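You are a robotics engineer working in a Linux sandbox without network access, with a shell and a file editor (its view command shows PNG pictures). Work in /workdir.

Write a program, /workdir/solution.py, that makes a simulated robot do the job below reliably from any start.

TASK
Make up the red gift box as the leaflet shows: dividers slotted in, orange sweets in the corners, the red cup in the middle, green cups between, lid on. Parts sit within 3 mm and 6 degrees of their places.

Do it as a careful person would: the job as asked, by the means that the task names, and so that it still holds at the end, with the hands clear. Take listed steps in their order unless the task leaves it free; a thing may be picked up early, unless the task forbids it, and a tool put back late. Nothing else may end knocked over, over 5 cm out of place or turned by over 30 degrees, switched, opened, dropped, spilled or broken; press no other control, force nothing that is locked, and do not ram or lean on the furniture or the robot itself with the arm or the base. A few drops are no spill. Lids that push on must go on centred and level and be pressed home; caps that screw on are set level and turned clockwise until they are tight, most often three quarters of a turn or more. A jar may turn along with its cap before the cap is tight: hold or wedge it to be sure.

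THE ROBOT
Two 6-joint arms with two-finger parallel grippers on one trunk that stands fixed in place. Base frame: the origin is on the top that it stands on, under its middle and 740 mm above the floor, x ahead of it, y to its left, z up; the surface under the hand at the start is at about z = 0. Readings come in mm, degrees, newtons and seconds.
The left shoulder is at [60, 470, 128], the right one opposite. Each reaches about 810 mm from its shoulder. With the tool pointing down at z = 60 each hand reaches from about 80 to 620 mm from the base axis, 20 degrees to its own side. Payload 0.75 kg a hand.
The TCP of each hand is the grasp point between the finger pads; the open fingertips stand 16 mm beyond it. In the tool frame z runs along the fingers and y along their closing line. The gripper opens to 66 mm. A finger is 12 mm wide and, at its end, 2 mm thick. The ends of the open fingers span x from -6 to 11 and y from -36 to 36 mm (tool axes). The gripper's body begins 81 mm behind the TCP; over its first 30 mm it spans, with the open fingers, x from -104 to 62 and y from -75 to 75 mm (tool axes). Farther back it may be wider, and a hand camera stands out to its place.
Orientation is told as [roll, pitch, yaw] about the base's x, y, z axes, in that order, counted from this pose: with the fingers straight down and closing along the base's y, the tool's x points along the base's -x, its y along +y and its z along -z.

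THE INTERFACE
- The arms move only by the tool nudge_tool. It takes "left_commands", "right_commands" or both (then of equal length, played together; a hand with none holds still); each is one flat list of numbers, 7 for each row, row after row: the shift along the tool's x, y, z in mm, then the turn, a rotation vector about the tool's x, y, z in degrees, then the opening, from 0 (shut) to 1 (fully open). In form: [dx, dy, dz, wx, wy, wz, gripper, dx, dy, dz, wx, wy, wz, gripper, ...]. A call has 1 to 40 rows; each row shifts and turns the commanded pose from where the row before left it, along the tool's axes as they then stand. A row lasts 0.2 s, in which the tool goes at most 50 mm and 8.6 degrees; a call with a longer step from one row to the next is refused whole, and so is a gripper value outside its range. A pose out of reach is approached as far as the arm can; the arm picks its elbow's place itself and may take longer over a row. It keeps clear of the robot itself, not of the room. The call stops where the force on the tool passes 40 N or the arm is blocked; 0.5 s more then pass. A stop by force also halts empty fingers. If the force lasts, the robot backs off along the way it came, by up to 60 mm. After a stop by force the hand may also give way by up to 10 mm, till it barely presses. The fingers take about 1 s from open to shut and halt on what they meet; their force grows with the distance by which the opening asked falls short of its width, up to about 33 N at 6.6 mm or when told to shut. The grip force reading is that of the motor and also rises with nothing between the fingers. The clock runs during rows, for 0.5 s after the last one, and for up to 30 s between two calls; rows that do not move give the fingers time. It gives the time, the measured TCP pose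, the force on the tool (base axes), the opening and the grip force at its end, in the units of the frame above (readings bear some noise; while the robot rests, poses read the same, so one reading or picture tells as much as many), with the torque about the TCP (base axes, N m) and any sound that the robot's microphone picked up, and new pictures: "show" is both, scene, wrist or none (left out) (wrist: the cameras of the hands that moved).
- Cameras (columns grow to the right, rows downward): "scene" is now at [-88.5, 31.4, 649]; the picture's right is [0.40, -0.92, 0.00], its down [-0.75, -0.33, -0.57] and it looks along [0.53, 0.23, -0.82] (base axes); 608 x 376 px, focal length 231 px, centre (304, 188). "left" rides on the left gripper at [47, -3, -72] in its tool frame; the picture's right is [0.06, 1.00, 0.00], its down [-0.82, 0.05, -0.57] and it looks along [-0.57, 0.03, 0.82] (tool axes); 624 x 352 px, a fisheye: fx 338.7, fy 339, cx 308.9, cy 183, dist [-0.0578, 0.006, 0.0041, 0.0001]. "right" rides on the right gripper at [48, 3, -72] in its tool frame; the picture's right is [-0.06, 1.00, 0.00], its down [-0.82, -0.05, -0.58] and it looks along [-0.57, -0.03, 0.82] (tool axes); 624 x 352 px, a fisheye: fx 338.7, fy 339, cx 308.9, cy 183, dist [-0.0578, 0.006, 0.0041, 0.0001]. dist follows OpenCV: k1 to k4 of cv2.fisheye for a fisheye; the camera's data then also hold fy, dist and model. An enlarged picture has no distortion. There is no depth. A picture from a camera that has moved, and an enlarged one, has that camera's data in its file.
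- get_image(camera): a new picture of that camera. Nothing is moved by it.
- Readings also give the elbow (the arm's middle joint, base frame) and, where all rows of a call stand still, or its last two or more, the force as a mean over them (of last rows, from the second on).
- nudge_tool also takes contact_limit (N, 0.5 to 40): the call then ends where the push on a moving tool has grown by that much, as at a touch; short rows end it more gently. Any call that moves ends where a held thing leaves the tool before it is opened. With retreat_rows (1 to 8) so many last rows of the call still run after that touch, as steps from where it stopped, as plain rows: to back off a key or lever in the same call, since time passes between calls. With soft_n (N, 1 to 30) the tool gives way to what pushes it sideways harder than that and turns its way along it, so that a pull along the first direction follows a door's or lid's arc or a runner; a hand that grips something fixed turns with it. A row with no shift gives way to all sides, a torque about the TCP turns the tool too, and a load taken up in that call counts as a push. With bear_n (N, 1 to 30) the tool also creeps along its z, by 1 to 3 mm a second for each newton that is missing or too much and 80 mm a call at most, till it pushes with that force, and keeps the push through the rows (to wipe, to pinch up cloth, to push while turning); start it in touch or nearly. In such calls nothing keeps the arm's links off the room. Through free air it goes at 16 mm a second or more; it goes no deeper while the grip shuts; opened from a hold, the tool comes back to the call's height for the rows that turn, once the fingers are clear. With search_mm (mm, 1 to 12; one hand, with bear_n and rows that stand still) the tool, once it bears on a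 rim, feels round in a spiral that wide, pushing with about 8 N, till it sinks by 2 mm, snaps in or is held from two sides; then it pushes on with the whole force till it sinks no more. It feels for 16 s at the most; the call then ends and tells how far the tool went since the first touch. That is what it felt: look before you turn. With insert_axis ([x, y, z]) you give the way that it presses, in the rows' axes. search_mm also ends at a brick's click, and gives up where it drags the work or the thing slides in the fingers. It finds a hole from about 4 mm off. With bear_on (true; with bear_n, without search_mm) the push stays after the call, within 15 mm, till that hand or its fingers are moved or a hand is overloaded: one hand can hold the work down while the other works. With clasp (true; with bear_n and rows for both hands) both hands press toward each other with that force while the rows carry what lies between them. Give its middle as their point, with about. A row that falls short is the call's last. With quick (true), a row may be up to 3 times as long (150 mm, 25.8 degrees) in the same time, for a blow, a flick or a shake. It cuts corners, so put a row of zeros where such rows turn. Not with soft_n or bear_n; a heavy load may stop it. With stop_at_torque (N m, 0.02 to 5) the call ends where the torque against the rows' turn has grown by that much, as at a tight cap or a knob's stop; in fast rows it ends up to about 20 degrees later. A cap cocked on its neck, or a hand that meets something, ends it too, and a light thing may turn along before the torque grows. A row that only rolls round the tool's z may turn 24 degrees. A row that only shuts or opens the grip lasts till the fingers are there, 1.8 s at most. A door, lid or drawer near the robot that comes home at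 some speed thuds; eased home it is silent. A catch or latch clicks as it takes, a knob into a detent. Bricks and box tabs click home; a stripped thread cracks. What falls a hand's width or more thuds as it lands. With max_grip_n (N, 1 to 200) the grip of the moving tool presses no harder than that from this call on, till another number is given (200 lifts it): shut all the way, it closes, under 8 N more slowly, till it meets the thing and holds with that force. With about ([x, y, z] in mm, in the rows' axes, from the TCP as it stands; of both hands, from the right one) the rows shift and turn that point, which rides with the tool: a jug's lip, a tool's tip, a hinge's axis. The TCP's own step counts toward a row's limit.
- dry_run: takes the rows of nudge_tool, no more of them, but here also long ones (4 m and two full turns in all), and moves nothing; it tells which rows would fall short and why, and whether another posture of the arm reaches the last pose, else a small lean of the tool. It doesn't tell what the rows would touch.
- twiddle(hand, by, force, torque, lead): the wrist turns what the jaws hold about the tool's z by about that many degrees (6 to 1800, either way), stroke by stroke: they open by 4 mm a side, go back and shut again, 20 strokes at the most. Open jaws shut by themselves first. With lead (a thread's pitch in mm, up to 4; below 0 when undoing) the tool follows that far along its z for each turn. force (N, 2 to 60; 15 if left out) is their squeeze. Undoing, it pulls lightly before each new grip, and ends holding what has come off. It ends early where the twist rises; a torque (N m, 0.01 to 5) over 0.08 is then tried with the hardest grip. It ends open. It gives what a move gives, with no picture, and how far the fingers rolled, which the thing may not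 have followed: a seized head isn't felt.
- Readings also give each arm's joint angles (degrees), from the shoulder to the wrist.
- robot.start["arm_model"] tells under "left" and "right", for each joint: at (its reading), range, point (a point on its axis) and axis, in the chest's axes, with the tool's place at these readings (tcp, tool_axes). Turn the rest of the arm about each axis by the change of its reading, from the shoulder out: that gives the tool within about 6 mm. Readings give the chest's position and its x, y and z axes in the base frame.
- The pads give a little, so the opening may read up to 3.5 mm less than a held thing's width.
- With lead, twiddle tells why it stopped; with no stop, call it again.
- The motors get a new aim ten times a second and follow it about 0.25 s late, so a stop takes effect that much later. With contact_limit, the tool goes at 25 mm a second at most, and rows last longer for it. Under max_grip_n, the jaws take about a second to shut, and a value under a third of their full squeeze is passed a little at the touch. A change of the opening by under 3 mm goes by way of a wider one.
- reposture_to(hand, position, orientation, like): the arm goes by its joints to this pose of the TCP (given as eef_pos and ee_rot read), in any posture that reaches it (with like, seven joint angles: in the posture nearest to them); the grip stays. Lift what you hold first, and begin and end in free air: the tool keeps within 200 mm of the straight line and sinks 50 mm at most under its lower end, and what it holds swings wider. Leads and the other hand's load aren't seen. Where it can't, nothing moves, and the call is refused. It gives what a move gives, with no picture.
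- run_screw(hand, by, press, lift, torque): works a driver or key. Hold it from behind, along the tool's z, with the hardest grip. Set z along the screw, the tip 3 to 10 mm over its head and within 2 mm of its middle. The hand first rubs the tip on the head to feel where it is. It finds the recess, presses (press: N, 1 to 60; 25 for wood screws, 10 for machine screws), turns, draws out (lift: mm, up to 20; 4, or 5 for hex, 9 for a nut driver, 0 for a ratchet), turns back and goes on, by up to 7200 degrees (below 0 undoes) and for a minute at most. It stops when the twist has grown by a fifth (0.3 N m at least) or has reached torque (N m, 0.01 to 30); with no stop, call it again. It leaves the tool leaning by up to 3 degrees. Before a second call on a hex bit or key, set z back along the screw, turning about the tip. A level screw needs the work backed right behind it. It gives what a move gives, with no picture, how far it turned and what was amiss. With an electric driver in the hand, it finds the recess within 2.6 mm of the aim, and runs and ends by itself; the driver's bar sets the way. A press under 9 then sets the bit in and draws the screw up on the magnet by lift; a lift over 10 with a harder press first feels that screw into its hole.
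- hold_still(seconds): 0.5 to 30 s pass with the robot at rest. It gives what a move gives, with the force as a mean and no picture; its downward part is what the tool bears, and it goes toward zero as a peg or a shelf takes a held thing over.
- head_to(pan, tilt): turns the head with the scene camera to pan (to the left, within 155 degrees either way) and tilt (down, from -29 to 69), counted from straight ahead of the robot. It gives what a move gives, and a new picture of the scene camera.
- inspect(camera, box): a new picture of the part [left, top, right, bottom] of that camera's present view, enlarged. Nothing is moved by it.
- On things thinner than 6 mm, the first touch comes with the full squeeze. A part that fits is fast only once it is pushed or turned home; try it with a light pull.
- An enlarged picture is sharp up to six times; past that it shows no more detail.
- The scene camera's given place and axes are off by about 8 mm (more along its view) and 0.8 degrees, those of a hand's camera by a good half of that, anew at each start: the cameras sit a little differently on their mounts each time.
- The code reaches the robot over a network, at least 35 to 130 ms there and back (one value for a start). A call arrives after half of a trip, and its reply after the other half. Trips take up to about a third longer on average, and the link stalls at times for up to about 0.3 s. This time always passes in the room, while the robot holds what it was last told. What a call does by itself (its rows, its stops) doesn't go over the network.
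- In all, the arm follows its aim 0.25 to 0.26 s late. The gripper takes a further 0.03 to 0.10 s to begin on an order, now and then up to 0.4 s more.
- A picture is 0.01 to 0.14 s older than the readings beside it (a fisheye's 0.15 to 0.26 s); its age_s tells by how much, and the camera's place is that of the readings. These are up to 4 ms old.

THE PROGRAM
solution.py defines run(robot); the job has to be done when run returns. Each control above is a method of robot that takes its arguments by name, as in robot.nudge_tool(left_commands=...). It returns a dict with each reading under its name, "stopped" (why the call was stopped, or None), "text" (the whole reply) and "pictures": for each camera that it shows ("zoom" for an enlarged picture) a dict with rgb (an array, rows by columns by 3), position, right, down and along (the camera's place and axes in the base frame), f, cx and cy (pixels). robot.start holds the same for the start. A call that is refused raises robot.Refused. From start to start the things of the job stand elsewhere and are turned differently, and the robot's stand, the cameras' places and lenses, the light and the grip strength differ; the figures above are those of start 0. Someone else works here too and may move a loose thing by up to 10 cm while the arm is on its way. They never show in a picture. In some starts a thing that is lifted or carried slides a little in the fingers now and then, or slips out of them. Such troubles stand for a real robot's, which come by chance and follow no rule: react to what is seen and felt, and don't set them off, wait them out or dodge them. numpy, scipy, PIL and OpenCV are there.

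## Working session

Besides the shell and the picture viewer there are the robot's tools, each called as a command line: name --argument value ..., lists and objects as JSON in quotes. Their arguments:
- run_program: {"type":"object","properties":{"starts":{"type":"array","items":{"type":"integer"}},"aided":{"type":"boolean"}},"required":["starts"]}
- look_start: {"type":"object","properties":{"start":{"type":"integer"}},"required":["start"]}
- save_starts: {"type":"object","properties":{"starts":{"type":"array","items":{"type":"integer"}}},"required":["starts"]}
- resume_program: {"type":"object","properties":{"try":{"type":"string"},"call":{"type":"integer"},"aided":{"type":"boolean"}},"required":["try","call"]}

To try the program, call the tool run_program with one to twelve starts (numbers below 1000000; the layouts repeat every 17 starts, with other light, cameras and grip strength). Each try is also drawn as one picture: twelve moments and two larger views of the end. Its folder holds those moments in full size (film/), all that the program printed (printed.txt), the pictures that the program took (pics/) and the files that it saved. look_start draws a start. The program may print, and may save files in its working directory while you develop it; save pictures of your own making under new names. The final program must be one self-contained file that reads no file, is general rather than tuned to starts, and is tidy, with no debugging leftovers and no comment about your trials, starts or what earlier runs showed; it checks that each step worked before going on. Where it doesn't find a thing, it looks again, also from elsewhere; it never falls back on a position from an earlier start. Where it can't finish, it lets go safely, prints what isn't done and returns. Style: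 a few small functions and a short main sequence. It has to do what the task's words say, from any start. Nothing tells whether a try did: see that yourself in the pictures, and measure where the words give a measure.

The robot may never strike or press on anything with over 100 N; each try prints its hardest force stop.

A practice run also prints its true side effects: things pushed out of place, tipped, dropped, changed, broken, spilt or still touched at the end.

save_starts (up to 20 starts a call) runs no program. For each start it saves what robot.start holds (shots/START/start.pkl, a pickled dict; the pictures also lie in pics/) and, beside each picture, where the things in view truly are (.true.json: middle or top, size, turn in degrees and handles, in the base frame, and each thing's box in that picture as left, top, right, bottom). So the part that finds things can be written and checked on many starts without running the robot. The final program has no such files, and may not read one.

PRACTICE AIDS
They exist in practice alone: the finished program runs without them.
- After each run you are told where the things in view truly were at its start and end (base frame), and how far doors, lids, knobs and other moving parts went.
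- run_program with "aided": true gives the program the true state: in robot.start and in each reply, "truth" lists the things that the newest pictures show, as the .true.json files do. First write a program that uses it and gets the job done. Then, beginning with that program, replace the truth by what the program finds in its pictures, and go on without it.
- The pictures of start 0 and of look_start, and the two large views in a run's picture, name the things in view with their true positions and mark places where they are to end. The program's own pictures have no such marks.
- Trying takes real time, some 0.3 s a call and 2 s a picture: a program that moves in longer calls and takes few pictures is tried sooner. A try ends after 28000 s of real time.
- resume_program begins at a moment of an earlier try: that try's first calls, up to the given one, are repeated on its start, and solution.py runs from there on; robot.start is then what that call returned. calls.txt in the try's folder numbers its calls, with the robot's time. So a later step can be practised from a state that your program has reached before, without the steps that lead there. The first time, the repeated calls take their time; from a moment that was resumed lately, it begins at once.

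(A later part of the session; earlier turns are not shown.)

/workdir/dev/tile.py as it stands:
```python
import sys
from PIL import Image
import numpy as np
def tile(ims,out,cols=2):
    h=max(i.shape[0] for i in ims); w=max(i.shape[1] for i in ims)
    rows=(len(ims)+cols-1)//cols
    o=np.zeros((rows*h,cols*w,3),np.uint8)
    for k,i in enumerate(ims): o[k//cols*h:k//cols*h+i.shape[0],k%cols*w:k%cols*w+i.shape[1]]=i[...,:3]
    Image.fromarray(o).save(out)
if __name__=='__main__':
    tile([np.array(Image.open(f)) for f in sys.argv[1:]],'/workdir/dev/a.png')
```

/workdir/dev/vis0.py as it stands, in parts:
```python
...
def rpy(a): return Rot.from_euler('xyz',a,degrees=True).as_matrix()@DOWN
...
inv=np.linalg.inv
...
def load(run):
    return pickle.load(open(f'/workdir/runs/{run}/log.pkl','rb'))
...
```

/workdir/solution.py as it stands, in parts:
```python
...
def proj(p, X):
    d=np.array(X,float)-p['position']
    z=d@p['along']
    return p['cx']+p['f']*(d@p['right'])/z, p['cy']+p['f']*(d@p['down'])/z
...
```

```bash
cd /workdir; mkdir -p src; cat > src/p1_geometry.py <<'E'
"""Make up the festival gift box in the leaflet's order: dividers, red cup, green cups, orange sweets, lid.

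Things are located by fitting their outlines to the edges in the pictures. The box's rim is the common
reference that ties the scene camera and both hands together. Lengths are in mm and angles in degrees;
a pose is a 4 x 4 matrix.
"""
from collections import namedtuple

import cv2
import numpy as np
from numpy.linalg import inv, norm
from scipy.optimize import least_squares
from scipy.spatial.transform import Rotation

BOX_HALF, LINING_HALF, RIM_Z, FLOOR_Z = 96.0, 87.15, 52.0, 4.0
GROOVE, GROOVE_MOUTH, CELL_PITCH = 29.5, 3.9, 59.0
DIVIDER_HALF = np.array([90.0, 1.5, 14.0])
RACK_Z = 22.0
LID_TOP_Z, WINDOW_HALF = 10.0, 70.0
CUP_RADIUS, CUP_RIM_Z = 20.5, 28.0
BALL_RADIUS, BALL_Z = 18.7, 19.5
FULL_GAP = 66.0


class Trouble(Exception):
    """A step did not work out."""


# ---------------------------------------------------------------- geometry

def pose(place=(0, 0, 0), yaw=0.0, pitch=0.0, roll=0.0):
    result = np.eye(4)
    result[:3, :3] = Rotation.from_euler("ZYX", [yaw, pitch, roll], degrees=True).as_matrix()
    result[:3, 3] = place
    return result


def twist(six):
    """The pose made of a shift and a rotation vector."""
    result = np.eye(4)
    result[:3, :3] = cv2.Rodrigues(np.radians(six[3:]))[0]
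    result[:3, 3] = six[:3]
    return result


def untwist(frame):
    return np.r_[frame[:3, 3], Rotation.from_matrix(frame[:3, :3]).as_rotvec(degrees=True)]


def carry(frame, points):
    return np.asarray(points, float) @ frame[:3, :3].T + frame[:3, 3]


def raised(frame, height):
    return pose((0, 0, height)) @ frame


def yaw_of(frame):
    return np.degrees(np.arctan2(frame[1, 0], frame[0, 0]))


def wrap(angle, period=360.0):
    return (angle + period / 2) % period - period / 2


def unit(vectors):
    return vectors / (norm(vectors, axis=-1, keepdims=True) + 1e-9)


def ramp(values, zero, one):
    return np.clip((values - zero) / (one - zero), 0, 1)


def grid(*axes):
    return np.stack(np.meshgrid(*axes, indexing="ij"), -1).astype(float)

E
cat > src/p2_vision.py <<'E'

# ---------------------------------------------------------------- pictures

def sample(image, pixels):
    pixels = pixels.astype(np.float32)
    return cv2.remap(image, pixels[..., 0], pixels[..., 1], cv2.INTER_LINEAR, borderMode=cv2.BORDER_REPLICATE)


class View:
    """A picture with its lens, its camera's pose and, for a hand camera, the fingers in front of it."""

    def __init__(self, picture, frame=None, fingers=None):
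        self.rgb = picture["rgb"].astype(np.float32)
        self.focal = np.array([picture["f"], picture.get("fy", picture["f"])])
        self.centre = np.array([picture["cx"], picture["cy"]]) - 0.5
        self.size = np.array(self.rgb.shape[1::-1])
        self.fisheye = [*picture["dist"][::-1], 1] if picture.get("model") == "fisheye" else None
        self.fingers = fingers
        self.frame = frame
        if frame is None:
            self.frame = pose(picture["position"])
            axes = np.column_stack([picture[name] for name in ("right", "down", "along")])
            self.frame[:3, :3] = Rotation.from_matrix(axes).as_matrix()
        hue, self.sat, self.val = cv2.split(
            cv2.cvtColor(cv2.GaussianBlur(self.rgb / 255, (0, 0), 0.7), cv2.COLOR_RGB2HSV))
        self.hue = wrap(hue - 90) + 90

    def pixels(self, points):
        local = (np.asarray(points, float) - self.frame[:3, 3]) @ self.frame[:3, :3]
        if self.fisheye is None:
            return local[..., :2] / np.maximum(local[..., 2:], 1) * self.focal + self.centre
        angle = np.arctan2(norm(local[..., :2], axis=-1, keepdims=True), local[..., 2:])
        return unit(local[..., :2]) * angle * np.polyval(self.fisheye, angle ** 2) * self.focal + self.centre

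    def shows(self, points):
        """Which points lie inside the picture and not behind the camera's own fingers."""
        pixels = self.pixels(points)
        seen = ((pixels > 4) & (pixels < self.size - 5)).all(-1)
        if self.fingers is not None:
            hand, gap = self.fingers
            eye = self.frame[:3, 3]
            sight = eye + unit(points - eye)[..., None, :] * np.arange(30, 120, 3.0)[:, None]
            x, y, z = np.moveaxis(carry(inv(hand), sight), -1, 0)
            beside = abs(y) - gap / 2
            seen &= ~((z > -1) & (abs(x) < 6 + 0.38 * z) & (beside > 0.1 * z - 1) & (beside < 4 + 0.5 * z)).any(-1)
        return seen


def red_top(view):
    return ramp(abs(view.hue + 8), 28, 16) * ramp(view.sat, 0.08, 0.18) * view.val * 2


def gold(view):
    return ramp(view.hue + 30 * view.sat, 51, 58) * ramp(view.hue, 30, 35) * ramp(view.hue, 80, 68)


def gold_top(view):
    return gold(view) * view.val * 2


def black(view):
    return ramp(view.val, 0.5, 0.2) * ramp(view.sat * view.val, 0.2, 0.1)


def orange(view):
    return ramp(abs(view.hue - 23), 13, 9) * ramp(view.sat, 0.6, 0.7) * ramp(view.val, 0.2, 0.3)


def green(view):
    return ramp(abs(view.hue - 115), 55, 45) * ramp(view.sat, 0.15, 0.3) * ramp(view.val, 0.65, 0.5)


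def deep_red(view):
    return ramp(abs(view.hue), 16, 10) * ramp(view.sat, 0.4, 0.65)


# ---------------------------------------------------------------- outlines
# An outline is an array of samples in a thing's own frame: a point, the edge's direction and the way out.

def edge(start, end, outward, step=4.0):
    start, along = np.array(start, float), np.subtract(end, start)
    count = max(1, int(norm(along) / step))
    points = start + along * ((np.arange(count) + 0.5) / count)[:, None]
    return np.stack(np.broadcast_arrays(points, unit(along), np.array(outward, float)), 1)


def four_sides(edges):
    return np.vstack([np.vstack(edges) @ pose(yaw=turn)[:3, :3].T for turn in (0, 90, 180, 270)])


def circle(middle, radius, axis=(0, 0, 1.0), count=60):
    first = unit(np.cross(axis, (1, 0.3, 0)))
    angles = np.linspace(0, 2 * np.pi, count, endpoint=False)[:, None]
    spokes = np.cos(angles) * first + np.sin(angles) * np.cross(axis, first)
    return np.stack([middle + radius * spokes, np.cross(axis, spokes), spokes], 1)


def box_outline(eye):
    edges = [edge((BOX_HALF, -92, RIM_Z), (BOX_HALF, 92, RIM_Z), (1, 0, 0))]
    edges += [edge((LINING_HALF, a, RIM_Z), (LINING_HALF, b, RIM_Z), (-1, 0, 0))
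              for a, b in ((-83, -36), (-23, 23), (36, 83))]
    edges += [edge((88, groove + side * GROOVE_MOUTH, RIM_Z), (91, groove + side * GROOVE_MOUTH, RIM_Z),
                   (0, -side, 0), 1.0) for groove in (-GROOVE, GROOVE) for side in (-1, 1)]
    return four_sides(edges)


def lid_outline(eye):
    return four_sides([edge((BOX_HALF, -92, LID_TOP_Z), (BOX_HALF, 92, LID_TOP_Z), (1, 0, 0)),
                       edge((WINDOW_HALF, -66, LID_TOP_Z), (WINDOW_HALF, 66, LID_TOP_Z), (-1, 0, 0))])


def cup_outline(eye):
    """The part of the rim that stands against the background and not against the cup's own wall."""
    rim = circle((0, 0, CUP_RIM_Z), CUP_RADIUS)
    return rim[(unit(eye - rim[:, 0]) * (rim[:, 2] - (0, 0, 0.13))).sum(1) < 0.02]


def ball_outline(eye):
    sight = eye - (0, 0, BALL_Z)
    share = (BALL_RADIUS / norm(sight)) ** 2
    return circle((0, 0, BALL_Z) + share * sight, BALL_RADIUS * np.sqrt(1 - share), unit(sight))


def finger_outline(eye):
    finger = np.vstack([edge((4, 33.15, 0), (-4, 33.15, 0), (0, -1, 0), 1.3),
                        edge((6.3, 33.52, 3.6), (14.9, 35.92, 27), (0, -1, 0), 1.8),
                        edge((-5.7, 36.77, 3.6), (-10.5, 46.32, 27), (-1, 1, 0), 1.8)])
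    return np.vstack([finger, finger * (1, -1, 1)])


Shape = namedtuple("Shape", "name tone outline")
BOX = Shape("box", red_top, box_outline)
LID = Shape("lid", red_top, lid_outline)
RED_CUP = Shape("red cup", deep_red, cup_outline)
GREEN_CUP = Shape("green cup", green, cup_outline)
LADDU = Shape("orange sweet", orange, ball_outline)
FINGERS = Shape("fingers", black, finger_outline)


# ---------------------------------------------------------------- fitting outlines to pictures

def drawn(view, frame, outline):
    """The outline's pixels and their outward normals."""
    pixels, ahead, outside = (view.pixels(carry(frame, outline[:, 0] + 0.5 * step))
                              for step in (0, outline[:, 1], outline[:, 2]))
    normals = unit(ahead - pixels)[:, ::-1] * (-1, 1)
    return pixels, normals * np.sign((normals * (outside - pixels)).sum(1))[:, None]


def slid(tone, pixels, normals, reach):
    """The drawn outline, shifted, turned and scaled in the picture to where the tone steps most across it."""
    stride = 3.0 if reach > 30 else 1.5
    soft = cv2.GaussianBlur(tone, (0, 0), 0.6 * stride)
    steps = np.arange(-reach, reach + 1, stride)
    shifts = grid(steps, steps).reshape(-1, 1, 2)
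    middle, best, top = pixels.mean(0), pixels, 0.0
    for turn, scale in grid(np.arange(-2, 3), np.arange(-1, 2)).reshape(-1, 2) * min(reach, 50) / 50:
        moved = (pixels - middle) @ pose(yaw=2.5 * turn)[:2, :2] * (1 + 0.06 * scale) + middle + shifts
        contrast = sample(soft, moved - stride * normals) - sample(soft, moved + stride * normals)
        scores = contrast.clip(-0.5, 0.5).mean(1) * (1 - 0.1 * ((moved - pixels) ** 2).sum(2).mean(1) / reach ** 2)
        if scores.max() > top:
            best, top = moved[scores.argmax()], scores.max()
    return best


def edges_near(view, tone, pixels, normals, reach):
    """Where the tone falls off along each normal, to a fraction of a pixel, and whether it clearly does."""
    offsets = np.arange(-reach - 4, reach + 4.1, 0.5)
    lines = pixels[:, None] + normals[:, None] * offsets[:, None]
    fall = cv2.filter2D(sample(tone, lines), -1, np.r_[np.ones(4), 0, -np.ones(4)][None] / 4)
    at = (fall * np.exp(-0.5 * (offsets / reach) ** 2))[:, 8:-8].argmax(1) + 8
    rows = np.arange(len(pixels))
    colours = sample(view.rgb, lines)[rows[:, None], at[:, None] + np.arange(-5, 6)]
    colours -= colours[:, -2:].mean(1, keepdims=True)
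    inner = colours[:, :2].mean(1, keepdims=True)
    inside = ((colours * inner).sum(2) / ((inner ** 2).sum(2) + 1)).clip(0, 1)
    distance = offsets[at] + (inside[:, 1:-1].sum(1) - 4.5) / 2
    return pixels + normals * distance[:, None], fall[rows, at] > 0.2


Fit = namedtuple("Fit", "frame share")


def fit(views, shape, guess, spread, reach=0):
    """The pose at which the shape's outline meets the views' edges, and the share of it that does.

    spread tells how far the guess may be off along and about its own axes, reach how many pixels to search.
    """
    tones = [shape.tone(view).astype(np.float32) for view in views]
    spread, change, share = np.array(spread, float), np.zeros(6), 0.0
    for search in (7, 5, 3, 2):
        frame, matches, count = guess @ twist(change * spread), [], 0
        for view, tone in zip(views, tones):
            outline = shape.outline(carry(inv(frame), view.frame[:3, 3]))
            outline = outline[view.shows(carry(frame, outline[:, 0]))]
            if len(outline) > 8:
                pixels, normals = drawn(view, frame, outline)
                if reach and search == 7:
                    pixels = slid(tone, pixels, normals, reach)
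                found, clear = edges_near(view, tone, pixels, normals, search)
                matches.append((view, outline[clear, 0], found[clear], normals[clear]))
                count += len(outline)
        if not matches:
            return Fit(guess, 0.0)

        def misses(trial):
            moved = guess @ twist(trial * spread)
            return np.concatenate([((view.pixels(carry(moved, points)) - found) * normals).sum(1)
                                   for view, points, found, normals in matches])

        for width in np.array([reach + 8 if search == 7 else 1, 2, 1, 1, 1]) * search / 3:
            miss = misses(change)
            slopes = np.column_stack([(misses(change + 1e-3 * step) - miss) / 1e-3 for step in np.eye(6)])
            weighted = slopes.T * 0.4 / (1 + (miss / width) ** 2)
            change = change - np.linalg.solve(weighted @ slopes + np.eye(6), weighted @ miss + change)
        share = (abs(misses(change)) < 1.3).sum() / count
    return Fit(guess @ twist(change * spread), share)

E
cat > src/p3_arm.py <<'E'

# ---------------------------------------------------------------- arms
# A hand's frame lies between the fingertips: z runs back up the fingers, y along their closing line and
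# x away from the camera. With the fingers straight down and no yaw it is parallel to the base frame.

TIPS_IN_TOOL = pose((3, 0, 16), pitch=180)
JOINT_SAG = np.array([0, 0.1, 0.2, 0.05, -0.05, 0])
JOINT_PLAY = np.array([0.12, 0.6, 0.38, 0.14, 0.14, 0.12])


class Arm:
    """One arm, driven in joint space so that its joints' friction and its readings' errors can be offset."""

    def __init__(self, robot, side):
        self.robot, self.side = robot, side
        model = robot.start["arm_model"][side]
        chain = np.array([model["point"][1], model["point"][3], model["point"][5], model["tcp"]])
        self.shoulder = chain[0] + robot.start["chest position"]
        self.upper, self.fore, self.palm = norm(np.diff(chain, axis=0), axis=1)
        self.errors, self.sightings = np.zeros(9), []
        self.opening = FULL_GAP
        self.read(robot.start)
        self.aim = self.joints
        self.mount = inv(self.hand) @ View(robot.start["pictures"][side]).frame

    def forward(self, joints):
        elbow = pose(self.shoulder, *joints[:2]) @ pose((self.upper, 0, 0), 0, *joints[2:4])
        return elbow @ pose((self.fore, 0, 0), 0, *joints[4:]) @ pose((self.palm, 0, 0), pitch=90)

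    def inverse(self, tool):
        wrist = carry(tool, (0, 0, -self.palm)) - self.shoulder
        bend = np.arccos(min(1, (wrist @ wrist - self.upper ** 2 - self.fore ** 2) / (2 * self.upper * self.fore)))
        lift = np.arcsin(unit(wrist)[2]) + np.arctan2(np.sin(bend), self.upper / self.fore + np.cos(bend))
        arm = np.degrees([np.arctan2(wrist[1], wrist[0]), -lift, bend])
        turn = inv(pose(yaw=arm[0], pitch=arm[1] + arm[2])) @ tool @ pose(pitch=-90)
        return np.r_[arm, Rotation.from_matrix(turn[:3, :3]).as_euler("XYX", degrees=True)]

    def hand_at(self, joints, errors):
        return pose(errors[6:]) @ self.forward(joints + errors[:6]) @ TIPS_IN_TOOL

    def joints_for(self, hand):
        return self.inverse(pose(-self.errors[6:]) @ hand @ inv(TIPS_IN_TOOL)) - self.errors[:6]

    @property
    def hand(self):
        return self.hand_at(self.joints, self.errors)

    def read(self, reply):
        self.joints = self.inverse(pose(reply[self.side + "_eef_pos"], *reply[self.side + "_ee_rot"][::-1]))
        self.gap = reply[self.side + "_finger_gap"]
        return reply

    def play(self, path, **options):
        """Command these joint angles, one row each."""
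        tools = [self.forward(joints) for joints in [self.aim, *path]]
        rows = [[*untwist(inv(a) @ b), self.opening / FULL_GAP] for a, b in zip(tools, tools[1:])]
        for first in range(0, len(rows), 40):
            commands = {self.side + "_commands": np.ravel(rows[first:first + 40]).tolist()}
            reply = self.read(self.robot.nudge_tool(**commands, **options))
            if reply["stopped"]:
                self.aim = self.joints
                raise Trouble(f"the {self.side} arm stopped: {reply['stopped']}")
        self.aim = path[-1]

    def lead(self, travel):
        """How far each joint's command has to run ahead of it to make this travel."""
        present = (self.aim - self.joints).clip(-2, 2)
        usual = JOINT_PLAY * np.sign(travel) - JOINT_SAG
        return np.where((abs(travel) < 0.04) | ((present - usual) * travel > 0), present, usual)

    def line(self, hand, step=15.0):
        """Move the hand along a straight line."""
        start = self.hand
        change = untwist(inv(start) @ hand)
        count = int(max(norm(change[:3]) / step, norm(change[3:]) / 4)) + 1
        path = [self.joints_for(start @ twist(change * (row + 1) / count)) for row in range(count)]
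        self.play(path + self.lead(path[-1] - self.joints))

    def settle(self, hand, within=0.7, tries=5):
        """Move the hand there and correct until the readings agree."""
        for _ in range(tries):
            self.line(hand)
            if norm(untwist(inv(hand) @ self.hand)) < within:
                break

    def swing(self, stations):
        """Move by the joints through these postures."""
        path = [self.aim]
        for joints in stations:
            start = path[-1]
            tools = [self.forward(between) for between in np.linspace(start, joints, 9)]
            steps = np.array([untwist(inv(a) @ b) for a, b in zip(tools, tools[1:])])
            count = int(8 * max(norm(steps[:, :3], axis=1).max() / 35, norm(steps[:, 3:], axis=1).max() / 7.5)) + 1
            path += list(np.linspace(start, joints, count + 1)[1:])
        self.play(path[1:])

    def grip(self, opening, force=200):
        self.opening = opening
        self.play([self.aim] * 2, max_grip_n=force)

    def view(self, point=None, radius=0.0):
        """A picture from the hand's camera, enlarged round a point if one is given."""
        if point is None:
            picture = self.read(self.robot.get_image(camera=self.side))["pictures"][self.side]
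        else:
            whole = View(self.robot.start["pictures"][self.side], self.hand @ self.mount)
            middle = whole.pixels(point)
            half = min(radius * whole.focal[0] / norm(point - whole.frame[:3, 3]), whole.size[1] / 2)
            middle = middle.clip(half, whole.size - half)
            box = [int(value) for value in (*(middle - half), *(middle + half))]
            picture = self.read(self.robot.inspect(camera=self.side, box=box))["pictures"]["zoom"]
        return View(picture, self.hand @ self.mount, (self.hand, self.gap))

    def find_fingers(self):
        """Work out where the camera sits from how it sees the open fingers."""
        view = self.view()
        view.fingers = None
        found = max((fit([view], FINGERS, self.hand @ pose((0.4 * depth, 0, -depth)), (8, 8, 8, 0.3, 0.3, 0.3), 40)
                     for depth in (-8, 0, 8)), key=lambda result: result.share)
        if found.share > 0.75:
            self.mount = inv(found.frame) @ view.frame
        return found.share > 0.75

    def learn(self, hand):
        """Refit the joints' and the shoulder's errors to all sightings so far, this true hand pose among them."""
        self.sightings.append((self.joints, inv(hand)))
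        weights = np.r_[np.full(len(self.sightings) - 1, len(self.sightings) ** -0.5), 3]

        def misses(errors):
            off = [weight * untwist(seen @ self.hand_at(joints, errors)) / (2, 2, 2, 0.5, 0.5, 0.5)
                   for weight, (joints, seen) in zip(weights, self.sightings)]
            return np.concatenate([*off, errors / (1.5, 1.5, 2, 3, 3, 3, 6, 6, 3)])

        self.errors = least_squares(misses, self.errors).x

E
cat > dev/rec.py <<'E'


# ======================= development recorder (not part of the final program)
import pickle as _pickle, traceback as _tb, time as _time
np.set_printoptions(suppress=True, precision=1, linewidth=200)
_LOGF = None
_REC = None
def LOG(*a):
    print(f"[{len(_REC.calls)}]", *a, file=_LOGF, flush=True)
class _Recorder:
    def __init__(s, robot):
        s._robot, s.start, s.Refused, s.calls = robot, robot.start, robot.Refused, []
    def __getattr__(s, name):
        def call(**kw):
            try:
                r = getattr(s._robot, name)(**kw)
            except s.Refused as e:
                s.calls.append((name, kw, str(e))); LOG('REFUSED', name, str(e)); raise
            s.calls.append((name, kw, _strip(r)))
            extra = [l for l in r.get('text', '').split('\n') if not l.startswith(('left_', 'right_', 'time_s', 'chest', 'head pan')) and 'times; it has' not in l and l.strip()]
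            if extra or r.get('stopped'): LOG('NOTE', name, r.get('stopped'), extra)
            return r
        return call
def _strip(r):
    r = dict(r); r['pictures'] = {c: {k: v for k, v in p.items() if k != 'rgb'} for c, p in (r.get('pictures') or {}).items()}
    return r
_main = run
def run(robot):
    global _LOGF, _REC
    _LOGF = open('log.txt', 'w'); _REC = _Recorder(robot); t0 = _time.time(); c0 = _time.process_time()
    try:
        _main(_REC)
    except Exception:
        LOG(_tb.format_exc()); print('CRASH', _tb.format_exc()[-400:])
    finally:
        LOG('real', round(_time.time() - t0), 'cpu', round(_time.process_time() - c0))
        _pickle.dump((_strip(robot.start), _REC.calls), open('rec.pkl', 'wb'))
E
cat > dev/x1.py <<'E'
def run(robot):
    arms=[Arm(robot,'left'),Arm(robot,'right')]
    for a in arms: LOG(a.find_fingers(), untwist(a.mount))
    def park(a): a.swing([a.joints_for(pose((300,a.shoulder[1]*1.05,230)))])
    for a in arms: park(a)
    r=robot.head_to(pan=0,tilt=62); sc=View(r['pictures']['scene']); T=r['truth']
    def zoom(P):
        u=sc.pixels(P); lo,hi=u.min(0).clip(0,sc.size),u.max(0).clip(0,sc.size)
        return View(robot.inspect(camera='scene',box=[int(x) for x in (*lo,*hi)])['pictures']['zoom'])
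    for xs in ((-70,260),(230,640)):
        for ys in ((-500,20),(-20,500)): zoom(grid(xs,ys,[20]).reshape(-1,3))
    b=[t for t in T if t['name']=='red gift box'][0]; B=pose((*b['centre'][:2],0),b['yaw']+90)
    v=zoom(carry(B,grid((-115,115),(-115,115),[52]).reshape(-1,3))); f=fit([v],BOX,B,(15,15,10,1,1,3),40); LOG('scene',untwist(inv(B)@f.frame),f.share)
    S=[];ST=[]
    for a in arms:
        az=np.degrees(np.arctan2(*(B[:2,3]-a.shoulder[:2])[::-1]))
        for dyaw,pitch,back,z in [(0,0,70,130),(0,-40,150,150),(-55,0,60,130),(-100,10,20,130),(-140,18,-30,130),(-60,18,-20,110),(50,0,60,130),(100,10,20,130),(140,18,-30,130),(30,-20,150,120),(0,-15,200,180)]:
            H=pose(B[:3,3],az+dyaw)@pose((-back,0,z),pitch=pitch); q=a.joints_for(H)
            if q[2]<25 or H[0,3]>390: continue
            a.swing([q]); a.play([a.aim]); v=a.view(); f=fit([v],BOX,B,(20,20,15,4,4,4),60 if not a.sightings else 25)
            true=B@inv(f.frame)@a.hand; LOG(a.side,dyaw,pitch,untwist(inv(a.hand)@true),round(f.share,2))
            if f.share>.5: S.append((a.side,a.joints,true)); a.learn(true)
            if dyaw in (-60,50):
                for dz in (-8,-14):
                    o=[]
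                    for i in range(5): a.line(raised(H,dz)); o.append(norm(untwist(inv(raised(H,dz))@a.hand)))
                    LOG('   settle',np.array(o))
        LOG(a.side,'errors',a.errors)
        if a.side=='left':
            for d in [t for t in T if t['name']=='gold divider'][::3]:
                D=pose(d['centre'],d['yaw'])
                a.swing([a.joints_for(D@pose((-20,0,100),pitch=-15))]); a.play([a.aim]); a.view(); LOG('rack high')
                a.settle(D@pose((0,0,35),pitch=-15),1.5); a.view(); LOG('rack low'); a.line(raised(a.hand,70))
        else:
            for name in ('orange laddu','cup of fried rings','cup of fried coils'):
                c=min((t['centre'] for t in T if t['name']==name),key=lambda c:np.hypot(c[0]-200,c[1]+250))
                H=pose((c[0],c[1],120),0 if c[0]<300 else 120,18)
                a.swing([a.joints_for(H)]); a.play([a.aim]); a.view(); LOG(name,'high')
                a.settle(raised(H,-62),1.5); a.view(); LOG(name,'low'); a.line(H)
        park(a)
    _pickle.dump(S,open('sight.pkl','wb'))
E
cat src/p1_geometry.py src/p2_vision.py src/p3_arm.py dev/x1.py dev/rec.py > solution.py; python3 -c "
import solution as s, pickle, numpy as np
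class R: start=pickle.load(open('shots/0/start.pkl','rb'))
for side in ('left','right'):
    a=s.Arm(R,side); print(a.joints,s.untwist(a.hand),R.start[side+'_eef_pos'],s.untwist(a.mount))
"
```

```text
[ -38.8  -41.3  107.2 -180.   155.1 -141.3] [ 339.8  247.   272.    -0.3 -179.4   -0.8] [336.6, 247.2, 256.0] [ 50.8  -3.1 -55.9 -28.  -26.4  83.6]
[  61.1  -33.2   82.9 -179.9  138.8  119.2] [ 282.   -73.   282.5    0.5 -179.5    1.3] [278.9, -73.2, 266.5] [ 50.7   2.7 -56.1 -26.9 -28.5  90.2]
```

```bash
cd /workdir; python3 - <<'E'
s=open('src/p3_arm.py').read()
s=s.replace('''        self.joints = self.inverse(pose(reply[self.side + "_eef_pos"], *reply[self.side + "_ee_rot"][::-1]))
''','''        tool = pose(reply[self.side + "_eef_pos"], *reply[self.side + "_ee_rot"][::-1]) @ pose(pitch=180)
        self.joints = self.inverse(tool)
''')
open('src/p3_arm.py','w').write(s)
E
cat src/p1_geometry.py src/p2_vision.py src/p3_arm.py dev/x1.py dev/rec.py > solution.py; python3 -c "
import solution as s, pickle, numpy as np,time
for st in (0,11,5):
  class R:
    start=pickle.load(open(f'shots/{st}/start.pkl','rb'))
    def get_image(camera): return R.start
  for side in ('left','right'):
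    a=s.Arm(R,side); m=a.mount; t=time.time(); print(a.joints,s.untwist(a.hand),a.find_fingers(),s.untwist(a.mount@s.inv(m)),a.mount[:3,3],time.time()-t)
"
```

```text
[-38.9 -78.8  73.5   0.   96.1 -38.7] [333.4 247.4 240.    0.5   0.6  -0.2] True [-3.8 -3.9  1.5  0.   0.   0. ] [-48.6  -7.1  89.5] 0.11919093132019043
[ 61.1 -56.7  40.6   0.  107.   60.8] [275.8 -73.4 250.5  -0.8   0.5   0.3] True [ 0.8 -0.9  2.1  0.1 -0.  -0.1] [-44.    1.8  90.2] 0.11772632598876953
[-51.1 -67.4  65.2   0.1  93.1 -50.9] [317.2 148.1 205.9   0.8   0.5  -0.2] True [-4.4  0.6 11.5  0.1 -0.   0. ] [-48.2  -2.8  98.6] 0.1175234317779541
[ -0.2 -82.7  85.5   0.1  88.1  -0.1] [ 391.8 -470.9  201.     0.1    0.9   -0.1] True [-6.   1.7 10.1  0.2 -0.  -0.3] [-49.8   4.5  97. ] 0.11828351020812988
[-64.2 -33.1   8.5   0.  115.6 -64. ] [285.3  -3.  204.3   0.9   0.4  -0.2] True [-3.1  1.4 -2.  -0.1  0.   0.2] [-48.1  -1.   85.4] 0.11880159378051758
[ 13.1 -84.7  69.4  -0.1 106.2  12.9] [ 363.3 -399.5  296.2   -0.3    0.8    0.1] True [ 4.7 -0.4  2.3 -0.  -0.  -0. ] [-39.7   2.5  90.5] 0.11779570579528809
```

run_program --starts '[18,21,24,33,39]' --aided true

```text
start 18: the program ran to its end; ended at 0 s after 1 calls; force stops 0; side effects: none; picture: runs/007_start18/film.png
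truly, at the start (base frame, mm): red gift box middle [340.0, 14.0, 26.0], turned -88.0 degrees; gold divider middle [208.0, 241.0, 22.0], turned -89.0 degrees; gold divider middle [244.0, 242.0, 22.0], turned -89.0 degrees; gold divider middle [280.0, 243.0, 22.0], turned -89.0 degrees; gold divider middle [316.0, 244.0, 22.0], turned -89.0 degrees; orange laddu middle [184.0, -24.0, 19.0], turned 21.0 degrees; orange laddu middle [243.0, -169.0, 23.0], turned -22.0 degrees; orange laddu middle [241.0, -232.0, 23.0], turned 2.0 degrees; orange laddu middle [316.0, -152.0, 23.0], turned -129.0 degrees; cup of fried rings middle [134.0, -251.0, 16.0], turned 30.0 degrees; cup of fried rings middle [317.0, -298.0, 20.0], turned -35.0 degrees; cup of fried rings middle [516.0, -382.0, 16.0], turned 142.0 degrees; cup of fried rings middle [389.0, -225.0, 20.0], turned 59.0 degrees; cup of fried coils middle [390.0, -298.0, 20.0], turned 106.0 degrees; window lid middle [465.0, 237.0, 17.0], turned -92.0 degrees; square steel tray middle [316.0, -225.0, 6.0], turned -90.0 degrees
truly, at the end (base frame, mm): red gift box middle [340.0, 14.0, 26.0], turned -88.0 degrees; gold divider middle [208.0, 241.0, 22.0], turned -89.0 degrees; gold divider middle [244.0, 242.0, 22.0], turned -89.0 degrees; gold divider middle [280.0, 243.0, 22.0], turned -89.0 degrees; gold divider middle [316.0, 244.0, 22.0], turned -89.0 degrees; orange laddu middle [184.0, -24.0, 19.0], turned 21.0 degrees; orange laddu middle [243.0, -169.0, 23.0], turned -22.0 degrees; orange laddu middle [241.0, -232.0, 23.0], turned 2.0 degrees; orange laddu middle [316.0, -152.0, 23.0], turned -129.0 degrees; cup of fried rings middle [134.0, -251.0, 16.0], turned 30.0 degrees; cup of fried rings middle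 [317.0, -298.0, 20.0], turned -35.0 degrees; cup of fried rings middle [516.0, -382.0, 16.0], turned 142.0 degrees; cup of fried rings middle [389.0, -225.0, 20.0], turned 59.0 degrees; cup of fried coils middle [390.0, -298.0, 20.0], turned 106.0 degrees; window lid middle [465.0, 237.0, 17.0], turned -92.0 degrees; square steel tray middle [316.0, -225.0, 6.0], turned -90.0 degrees
CRASH le "solution.py", line 399, in view
    picture = self.read(self.robot.get_image(camera=self.side))["pictures"][self.side]
              ~~~~~~~~~^^^^^^^^^^^^^^^^^^^^^^^^^^^^^^^^^^^^^^^^
  File "solution.py", line 343, in read
    tool = pose(reply[self.side + "_eef_pos"], *reply[self.side + "_ee_rot"][::-1]) @ pose(pitch=180)
                ~~~~~^^^^^^^^^^^^^^^^^^^^^^^^
KeyError: 'left_eef_pos'

start 21: the program ran to its end; ended at 0 s after 1 calls; force stops 0; side effects: none; picture: runs/007_start21/film.png
truly, at the start (base frame, mm): red gift box middle [305.0, 45.0, 26.0], turned -90.0 degrees; gold divider middle [132.0, 283.0, 22.0], turned -109.0 degrees; gold divider middle [166.0, 271.0, 22.0], turned -109.0 degrees; gold divider middle [200.0, 260.0, 22.0], turned -109.0 degrees; gold divider middle [234.0, 248.0, 22.0], turned -109.0 degrees; orange laddu middle [240.0, -114.0, 23.0], turned 90.0 degrees; orange laddu middle [240.0, -187.0, 23.0], turned 137.0 degrees; orange laddu middle [454.0, -348.0, 19.0], turned -1.0 degrees; orange laddu middle [140.0, 16.0, 19.0], turned -128.0 degrees; cup of fried rings middle [383.0, -247.0, 20.0], turned -53.0 degrees; cup of fried rings middle [159.0, -278.0, 16.0], turned 48.0 degrees; cup of fried rings middle [161.0, 131.0, 16.0], turned 169.0 degrees; cup of fried rings middle [277.0, -260.0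, 20.0], turned -140.0 degrees; cup of fried coils middle [70.0, -56.0, 16.0], turned -175.0 degrees; window lid middle [511.0, 289.0, 17.0], turned -91.0 degrees; square steel tray middle [313.0, -187.0, 6.0], turned -90.0 degrees
truly, at the end (base frame, mm): red gift box middle [305.0, 45.0, 26.0], turned -90.0 degrees; gold divider middle [132.0, 283.0, 22.0], turned -109.0 degrees; gold divider middle [166.0, 271.0, 22.0], turned -109.0 degrees; gold divider middle [200.0, 260.0, 22.0], turned -109.0 degrees; gold divider middle [234.0, 248.0, 22.0], turned -109.0 degrees; orange laddu middle [240.0, -114.0, 23.0], turned 90.0 degrees; orange laddu middle [240.0, -187.0, 23.0], turned 137.0 degrees; orange laddu middle [454.0, -348.0, 19.0], turned -1.0 degrees; orange laddu middle [140.0, 16.0, 19.0], turned -128.0 degrees; cup of fried rings middle [383.0, -247.0, 20.0], turned -53.0 degrees; cup of fried rings middle [159.0, -278.0, 16.0], turned 48.0 degrees; cup of fried rings middle [161.0, 131.0, 16.0], turned 169.0 degrees; cup of fried rings middle [277.0, -260.0, 20.0], turned -140.0 degrees; cup of fried coils middle [70.0, -56.0, 16.0], turned -175.0 degrees; window lid middle [511.0, 289.0, 17.0], turned -91.0 degrees; square steel tray middle [313.0, -187.0, 6.0], turned -90.0 degrees
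CRASH le "solution.py", line 399, in view
    picture = self.read(self.robot.get_image(camera=self.side))["pictures"][self.side]
              ~~~~~~~~~^^^^^^^^^^^^^^^^^^^^^^^^^^^^^^^^^^^^^^^^
  File "solution.py", line 343, in read
    tool = pose(reply[self.side + "_eef_pos"], *reply[self.side + "_ee_rot"][::-1]) @ pose(pitch=180)
                ~~~~~^^^^^^^^^^^^^^^^^^^^^^^^
KeyError: 'left_eef_pos'

start 24: the program ran to its end; ended at 0 s after 1 calls; force stops 0; side effects: none; picture: runs/007_start24/film.png
truly, at the start (base frame, mm): red gift box middle [290.0, 61.0, 26.0], turned -89.0 degrees; gold divider middle [133.0, 285.0, 22.0], turned -95.0 degrees; gold divider middle [169.0, 282.0, 22.0], turned -95.0 degrees; gold divider middle [204.0, 279.0, 22.0], turned -95.0 degrees; gold divider middle [240.0, 276.0, 22.0], turned -95.0 degrees; orange laddu middle [126.0, 18.0, 19.0], turned -27.0 degrees; orange laddu middle [51.0, -166.0, 19.0], turned 99.0 degrees; orange laddu middle [147.0, -50.0, 19.0], turned 98.0 degrees; orange laddu middle [437.0, -6.0, 19.0], turned -81.0 degrees; cup of fried rings middle [238.0, -194.0, 20.0], turned 40.0 degrees; cup of fried rings middle [359.0, -114.0, 20.0], turned -82.0 degrees; cup of fried rings middle [460.0, -321.0, 16.0], turned -83.0 degrees; cup of fried rings middle [153.0, -144.0, 16.0], turned 139.0 degrees; cup of fried coils middle [386.0, -260.0, 20.0], turned 106.0 degrees; window lid middle [471.0, 287.0, 17.0], turned -91.0 degrees; square steel tray middle [313.0, -187.0, 6.0], turned -90.0 degrees
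truly, at the end (base frame, mm): red gift box middle [290.0, 61.0, 26.0], turned -89.0 degrees; gold divider middle [133.0, 285.0, 22.0], turned -95.0 degrees; gold divider middle [169.0, 282.0, 22.0], turned -95.0 degrees; gold divider middle [204.0, 279.0, 22.0], turned -95.0 degrees; gold divider middle [240.0, 276.0, 22.0], turned -95.0 degrees; orange laddu middle [126.0, 18.0, 19.0], turned -27.0 degrees; orange laddu middle [51.0, -166.0, 19.0], turned 99.0 degrees; orange laddu middle [147.0, -50.0, 19.0], turned 98.0 degrees; orange laddu middle [437.0, -6.0, 19.0], turned -81.0 degrees; cup of fried rings middle [238.0, -194.0, 20.0], turned 40.0 degrees; cup of fried rings middle [359.0, -114.0, 20.0], turned -82.0 degrees; cup of fried rings middle [460.0, -321.0, 16.0], turned -83.0 degrees; cup of fried rings middle [153.0, -144.0, 16.0], turned 139.0 degrees; cup of fried coils middle [386.0, -260.0, 20.0], turned 106.0 degrees; window lid middle [471.0, 287.0, 17.0], turned -91.0 degrees; square steel tray middle [313.0, -187.0, 6.0], turned -90.0 degrees
CRASH le "solution.py", line 399, in view
    picture = self.read(self.robot.get_image(camera=self.side))["pictures"][self.side]
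              ~~~~~~~~~^^^^^^^^^^^^^^^^^^^^^^^^^^^^^^^^^^^^^^^^
  File "solution.py", line 343, in read
    tool = pose(reply[self.side + "_eef_pos"], *reply[self.side + "_ee_rot"][::-1]) @ pose(pitch=180)
                ~~~~~^^^^^^^^^^^^^^^^^^^^^^^^
KeyError: 'left_eef_pos'

start 33: the program ran to its end; ended at 0 s after 1 calls; force stops 0; side effects: none; picture: runs/007_start33/film.png
truly, at the start (base frame, mm): red gift box middle [255.0, -5.0, 26.0], turned -90.0 degrees; gold divider middle [67.0, 227.0, 22.0], turned -104.0 degrees; gold divider middle [101.0, 218.0, 22.0], turned -104.0 degrees; gold divider middle [136.0, 209.0, 22.0], turned -104.0 degrees; gold divider middle [171.0, 200.0, 22.0], turned -104.0 degrees; orange laddu middle [400.0, 13.0, 19.0], turned -174.0 degrees; orange laddu middle [67.0, -307.0, 19.0], turned 108.0 degrees; orange laddu middle [227.0, -172.0, 23.0], turned 161.0 degrees; orange laddu middle [80.0, -167.0, 19.0], turned -149.0 degrees; cup of fried rings middle [81.0, 66.0, 16.0], turned -153.0 degrees; cup of fried rings middle [263.0, -310.0, 20.0], turned -35.0 degrees; cup of fried rings middle [316.0, -151.0, 20.0], turned 72.0 degrees; cup of fried rings middle [300.0, -243.0, 20.0], turned 168.0 degrees; cup of fried coils middle [373.0, -411.0, 16.0], turned 105.0 degrees; window lid middle [436.0, 217.0, 17.0], turned -93.0 degrees; brass barrel middle [285.0, -465.0, 57.0], turned -90.0 degrees
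truly, at the end (base frame, mm): red gift box middle [255.0, -5.0, 26.0], turned -90.0 degrees; gold divider middle [67.0, 227.0, 22.0], turned -104.0 degrees; gold divider middle [101.0, 218.0, 22.0], turned -104.0 degrees; gold divider middle [136.0, 209.0, 22.0], turned -104.0 degrees; gold divider middle [171.0, 200.0, 22.0], turned -104.0 degrees; orange laddu middle [400.0, 13.0, 19.0], turned -174.0 degrees; orange laddu middle [67.0, -307.0, 19.0], turned 108.0 degrees; orange laddu middle [227.0, -172.0, 23.0], turned 161.0 degrees; orange laddu middle [80.0, -167.0, 19.0], turned -149.0 degrees; cup of fried rings middle [81.0, 66.0, 16.0], turned -153.0 degrees; cup of fried rings middle [263.0, -310.0, 20.0], turned -35.0 degrees; cup of fried rings middle [316.0, -151.0, 20.0], turned 72.0 degrees; cup of fried rings middle [300.0, -243.0, 20.0], turned 168.0 degrees; cup of fried coils middle [373.0, -411.0, 16.0], turned 105.0 degrees; window lid middle [436.0, 217.0, 17.0], turned -93.0 degrees; brass barrel middle [285.0, -465.0, 57.0], turned -90.0 degrees
CRASH le "solution.py", line 399, in view
    picture = self.read(self.robot.get_image(camera=self.side))["pictures"][self.side]
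              ~~~~~~~~~^^^^^^^^^^^^^^^^^^^^^^^^^^^^^^^^^^^^^^^^
  File "solution.py", line 343, in read
    tool = pose(reply[self.side + "_eef_pos"], *reply[self.side + "_ee_rot"][::-1]) @ pose(pitch=180)
                ~~~~~^^^^^^^^^^^^^^^^^^^^^^^^
KeyError: 'left_eef_pos'

start 39: the program ran to its end; ended at 0 s after 1 calls; force stops 0; side effects: none; picture: runs/007_start39/film.png
truly, at the start (base frame, mm): red gift box middle [323.0, -12.0, 26.0], turned -90.0 degrees; gold divider middle [168.0, 239.0, 22.0], turned -100.0 degrees; gold divider middle [204.0, 233.0, 22.0], turned -100.0 degrees; gold divider middle [239.0, 227.0, 22.0], turned -100.0 degrees; gold divider middle [275.0, 220.0, 22.0], turned -100.0 degrees; orange laddu middle [94.0, -67.0, 19.0], turned -121.0 degrees; orange laddu middle [240.0, -237.0, 23.0], turned 137.0 degrees; orange laddu middle [499.0, -392.0, 19.0], turned 146.0 degrees; orange laddu middle [111.0, 79.0, 19.0], turned 63.0 degrees; cup of fried rings middle [108.0, -348.0, 16.0], turned 145.0 degrees; cup of fried rings middle [63.0, -268.0, 16.0], turned -117.0 degrees; cup of fried rings middle [357.0, -170.0, 20.0], turned 161.0 degrees; cup of fried rings middle [386.0, -237.0, 20.0], turned 59.0 degrees; cup of fried coils middle [97.0, -164.0, 16.0], turned -49.0 degrees; window lid middle [471.0, 233.0, 17.0], turned -176.0 degrees; brass barrel middle [335.0, -465.0, 57.0], turned -90.0 degrees
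truly, at the end (base frame, mm): red gift box middle [323.0, -12.0, 26.0], turned -90.0 degrees; gold divider middle [168.0, 239.0, 22.0], turned -100.0 degrees; gold divider middle [204.0, 233.0, 22.0], turned -100.0 degrees; gold divider middle [239.0, 227.0, 22.0], turned -100.0 degrees; gold divider middle [275.0, 220.0, 22.0], turned -100.0 degrees; orange laddu middle [94.0, -67.0, 19.0], turned -121.0 degrees; orange laddu middle [240.0, -237.0, 23.0], turned 137.0 degrees; orange laddu middle [499.0, -392.0, 19.0], turned 146.0 degrees; orange laddu middle [111.0, 79.0, 19.0], turned 63.0 degrees; cup of fried rings middle [108.0, -348.0, 16.0], turned 145.0 degrees; cup of fried rings middle [63.0, -268.0, 16.0], turned -117.0 degrees; cup of fried rings middle [357.0, -170.0, 20.0], turned 161.0 degrees; cup of fried rings middle [386.0, -237.0, 20.0], turned 59.0 degrees; cup of fried coils middle [97.0, -164.0, 16.0], turned -49.0 degrees; window lid middle [471.0, 233.0, 17.0], turned -176.0 degrees; brass barrel middle [335.0, -465.0, 57.0], turned -90.0 degrees
CRASH le "solution.py", line 399, in view
    picture = self.read(self.robot.get_image(camera=self.side))["pictures"][self.side]
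              ~~~~~~~~~^^^^^^^^^^^^^^^^^^^^^^^^^^^^^^^^^^^^^^^^
  File "solution.py", line 343, in read
    tool = pose(reply[self.side + "_eef_pos"], *reply[self.side + "_ee_rot"][::-1]) @ pose(pitch=180)
                ~~~~~^^^^^^^^^^^^^^^^^^^^^^^^
KeyError: 'left_eef_pos'
```

```bash
cd /workdir/dev; python3 - <<'E'
from vis0 import *
o=[]
for k,r in load('005_start11'):
    if k=='arm': arm=r
    if k.startswith('hb') or k[0]=='g':
        H=pose(arm['left_eef_pos'],rpy(arm['left_ee_rot'])); o.append(untwist(inv(H)@view(r).T))
o=np.array(o); print(o.mean(0),o.std(0)); print(o[:6],o[-4:]); print(r.keys())
E
```

```text
[ 46.95  -3.04 -71.02 -28.   -26.48  83.74] [0.47 0.39 0.19 0.08 0.1  0.06]
[[ 46.93  -3.32 -70.74 -27.92 -26.49  83.77]
 [ 47.03  -3.6  -71.05 -27.94 -26.41  83.78]
 [ 46.98  -3.49 -71.08 -27.96 -26.48  83.78]
 [ 46.64  -3.5  -70.85 -27.9  -26.39  83.76]
 [ 46.96  -3.17 -70.81 -27.95 -26.42  83.73]
 [ 46.99  -3.42 -71.22 -27.92 -26.41  83.79]] [[ 46.57  -2.6  -70.9  -27.99 -26.63  83.63]
 [ 46.67  -2.6  -70.9  -28.   -26.63  83.63]
 [ 46.57  -2.6  -70.9  -28.01 -26.63  83.63]
 [ 46.57  -2.67 -70.97 -28.02 -26.63  83.63]]
dict_keys(['stopped', 'text', 'taken', 'truth', 'pictures'])
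```

```bash
cd /workdir/dev; python3 - <<'E'
import sys; sys.path.insert(0,'/workdir')
import pickle
from solution import *
np.set_printoptions(precision=2)
B=pose((274,58,0),-1); A=[];C=[];M=None;J=[]
class R: start=pickle.load(open('../shots/11/start.pkl','rb'))
a=Arm(R,'left')
for k,r in pickle.load(open('../runs/005_start11/log.pkl','rb')):
    if k=='arm': arm=r
    if k.startswith('hb'):
        H=pose(arm['left_eef_pos'],*arm['left_ee_rot'][::-1])@pose(pitch=180); v=View(r['pictures']['left'])
        if M is None: M=inv(H)@v.frame
        v.fingers=(H@pose((5,0,12))@TIPS_IN_TOOL,66)
        f=fit([v],BOX,B,(20,20,15,4,4,4),60); T=B@inv(f.frame)@v.frame
        for L,X in ((A,v.frame),(C,H@M)): L.append(np.r_[T[:3,3]-X[:3,3],untwist(T@inv(X))[3:]])
        J.append(np.r_[a.inverse(H)-np.array(arm['left_joint angles'])[[0,1,3,4,5,6]]*[-1,1,1,-1,1,-1], a.inverse(v.frame@inv(M))-np.array(arm['left_joint angles'])[[0,1,3,4,5,6]]*[-1,1,1,-1,1,-1]])
        print(round(f.share,2),end=' ')
print()
for L in (A,C): L=np.array(L).reshape(4,7,6); print(np.sqrt(L.var(1).mean(0)))
print(np.array(A)[:7]); print(np.array(C)[:7]); print(np.array(J).std(0))
E
```

```text
0.89 0.88 0.88 0.92 0.89 0.93 0.98 0.88 0.91 0.87 0.91 0.88 0.83 0.93 0.89 0.9 0.89 0.87 0.89 0.88 0.9 0.87 0.88 0.88 0.92 0.89 0.92 0.98 
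[0.19 0.23 0.18 0.05 0.09 0.03]
[0.19 0.25 0.18 0.06 0.08 0.04]
[[-11.18  -3.83  12.67  -1.66  -0.96   1.13]
 [-11.12  -4.23  12.06  -1.56  -0.93   1.11]
 [-11.03  -4.23  12.05  -1.56  -0.99   1.14]
 [-11.02  -4.21  12.42  -1.56  -1.04   1.14]
 [-11.13  -4.01  12.3   -1.66  -0.99   1.13]
 [-11.32  -4.16  12.08  -1.54  -1.14   1.14]
 [-11.26  -4.32  11.8   -1.51  -1.25   1.12]]
[[-11.18  -3.83  12.67  -1.66  -0.96   1.13]
 [-11.22  -4.51  12.37  -1.51  -0.89   1.13]
 [-11.07  -4.41  12.38  -1.53  -1.01   1.15]
 [-10.73  -4.39  12.52  -1.52  -0.96   1.18]
 [-11.17  -3.85  12.37  -1.61  -0.97   1.19]
 [-11.38  -4.26  12.55  -1.5   -1.08   1.15]
 [-11.45  -4.6   12.1   -1.49  -1.22   1.2 ]]
[0.03 0.03 0.06 0.05 0.08 0.05 0.06 0.08 0.15 0.09 0.16 0.06]
```

```bash
cd /workdir; sed -i 's/self.read(self.robot.get_image(camera=self.side))/self.robot.get_image(camera=self.side)/; s/self.read(self.robot.inspect(camera=self.side, box=box))/self.robot.inspect(camera=self.side, box=box)/' src/p3_arm.py
cat src/p1_geometry.py src/p2_vision.py src/p3_arm.py dev/x1.py dev/rec.py > solution.py; df -h /workdir | tail -1
```

```text
/dev/vda        252G  1.6G   80G   2% /
```

run_program --starts '[21]' --aided true

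```text
start 21: the simulator could not run this start; take another
```

```bash
cd /workdir; cat runs/008_start21/log.txt
```

```text
[1] NOTE get_image None ['taken']
[1] True [-43.7   2.2  91.7 104.  111.   34.9]
[2] NOTE get_image None ['taken']
[2] True [-44.9   4.4  80.7 109.9 103.7  32.6]
[3] NOTE nudge_tool None ["left joints allow a turn about the tool's z of: [170.0, -180.0]"]
[4] NOTE nudge_tool None ["right joints allow a turn about the tool's z of: [180.0, -160.0]"]
[10] scene [-0.8  0.1 17.3 -0.5  0.  -0.2] 0.945054945054945
[11] NOTE nudge_tool None ["left joints allow a turn about the tool's z of: [170.0, -170.0]"]
[12] NOTE nudge_tool None ["left joints allow a turn about the tool's z of: [170.0, -170.0]"]
[13] NOTE get_image None ['taken']
[13] left 0 0 [-1.7  6.9 -1.8  3.4  1.1 -4.4] 0.95
[14] NOTE nudge_tool None ["left joints allow a turn about the tool's z of: [180.0, -170.0]"]
[15] NOTE nudge_tool None ["left joints allow a turn about the tool's z of: [180.0, -170.0]"]
[16] NOTE get_image None ['taken']
[16] left 0 -40 [-1.3  0.2 -2.1  0.3 -0.2  0.2] 0.89
[17] NOTE nudge_tool None ["left joints allow a turn about the tool's z of: [110.0, -230.0]"]
[18] NOTE nudge_tool None ["left joints allow a turn about the tool's z of: [110.0, -230.0]"]
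[19] NOTE get_image None ['taken']
[19] left -55 0 [ 1.   0.   1.1 -0.6 -0.3 -0.4] 0.96
[20] NOTE nudge_tool None ["left joints allow a turn about the tool's z of: [80.0, -260.0]"]
[21] NOTE nudge_tool None ["left joints allow a turn about the tool's z of: [80.0, -260.0]"]
[22] NOTE get_image None ['taken']
[22] left -100 10 [ 0.5 -0.3 -0.1 -0.2 -0.  -0. ] 0.97
[23] NOTE nudge_tool None ["left joints allow a turn about the tool's z of: [50.0, -290.0]"]
[24] NOTE nudge_tool None ["left joints allow a turn about the tool's z of: [50.0, -290.0]"]
[25] NOTE get_image None ['taken']
[25] left -140 18 [ 0.5 -0.4 -0.2 -0.3 -0.2 -0.2] 0.98
[26] NOTE nudge_tool None ["left joints allow a turn about the tool's z of: [120.0, -220.0]"]
[27] NOTE nudge_tool None ["left joints allow a turn about the tool's z of: [120.0, -220.0]"]
[28] NOTE get_image None ['taken']
[28] left -60 18 [ 0.2  0.8  0.3  0.4 -0.2  0.2] 0.97
[29] NOTE nudge_tool None ["left joints allow a turn about the tool's z of: [120.0, -220.0]"]
[30] NOTE nudge_tool None ["left joints allow a turn about the tool's z of: [120.0, -220.0]"]
[31] NOTE nudge_tool None ["left joints allow a turn about the tool's z of: [120.0, -220.0]"]
[32] NOTE nudge_tool None ["left joints allow a turn about the tool's z of: [120.0, -220.0]"]
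[33] NOTE nudge_tool None ["left joints allow a turn about the tool's z of: [120.0, -220.0]"]
[33]    settle [2.7 8.5 4.2 3.7 2. ]
[34] NOTE nudge_tool None ["left joints allow a turn about the tool's z of: [120.0, -220.0]"]
[35] NOTE nudge_tool None ["left joints allow a turn about the tool's z of: [120.0, -220.0]"]
[36] NOTE nudge_tool None ["left joints allow a turn about the tool's z of: [120.0, -220.0]"]
[37] NOTE nudge_tool None ["left joints allow a turn about the tool's z of: [120.0, -220.0]"]
[38] NOTE nudge_tool None ["left joints allow a turn about the tool's z of: [120.0, -220.0]"]
[38]    settle [1.  2.4 2.2 6.8 3. ]
```

```bash
cd /workdir; ls runs/008_start21; sed -i "s/('left_', 'right_', 'time_s', 'chest', 'head pan')/('left_', 'right_', 'time_s', 'chest', 'head pan', 'taken', 'left joints allow', 'right joints allow')/" dev/rec.py
python3 - <<'E'
s=open('dev/x1.py').read()
s=s.replace("for i in range(5): a.line(raised(H,dz)); o.append(norm(untwist(inv(raised(H,dz))@a.hand)))","""for i in range(5):
                    q0=a.joints; g=a.joints_for(raised(H,dz)); a.line(raised(H,dz)); o.append(norm(untwist(inv(raised(H,dz))@a.hand)))
                    if dyaw==-60: LOG('      want',(100*(g-q0)).astype(int),'got',(100*(a.joints-q0)).astype(int),'lead',(100*(a.aim-a.joints)).astype(int))""")
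open('dev/x1.py','w').write(s)
E
cat src/p1_geometry.py src/p2_vision.py src/p3_arm.py dev/x1.py dev/rec.py > solution.py
```

```text
log.txt
pics
printed.txt
solution.py
```

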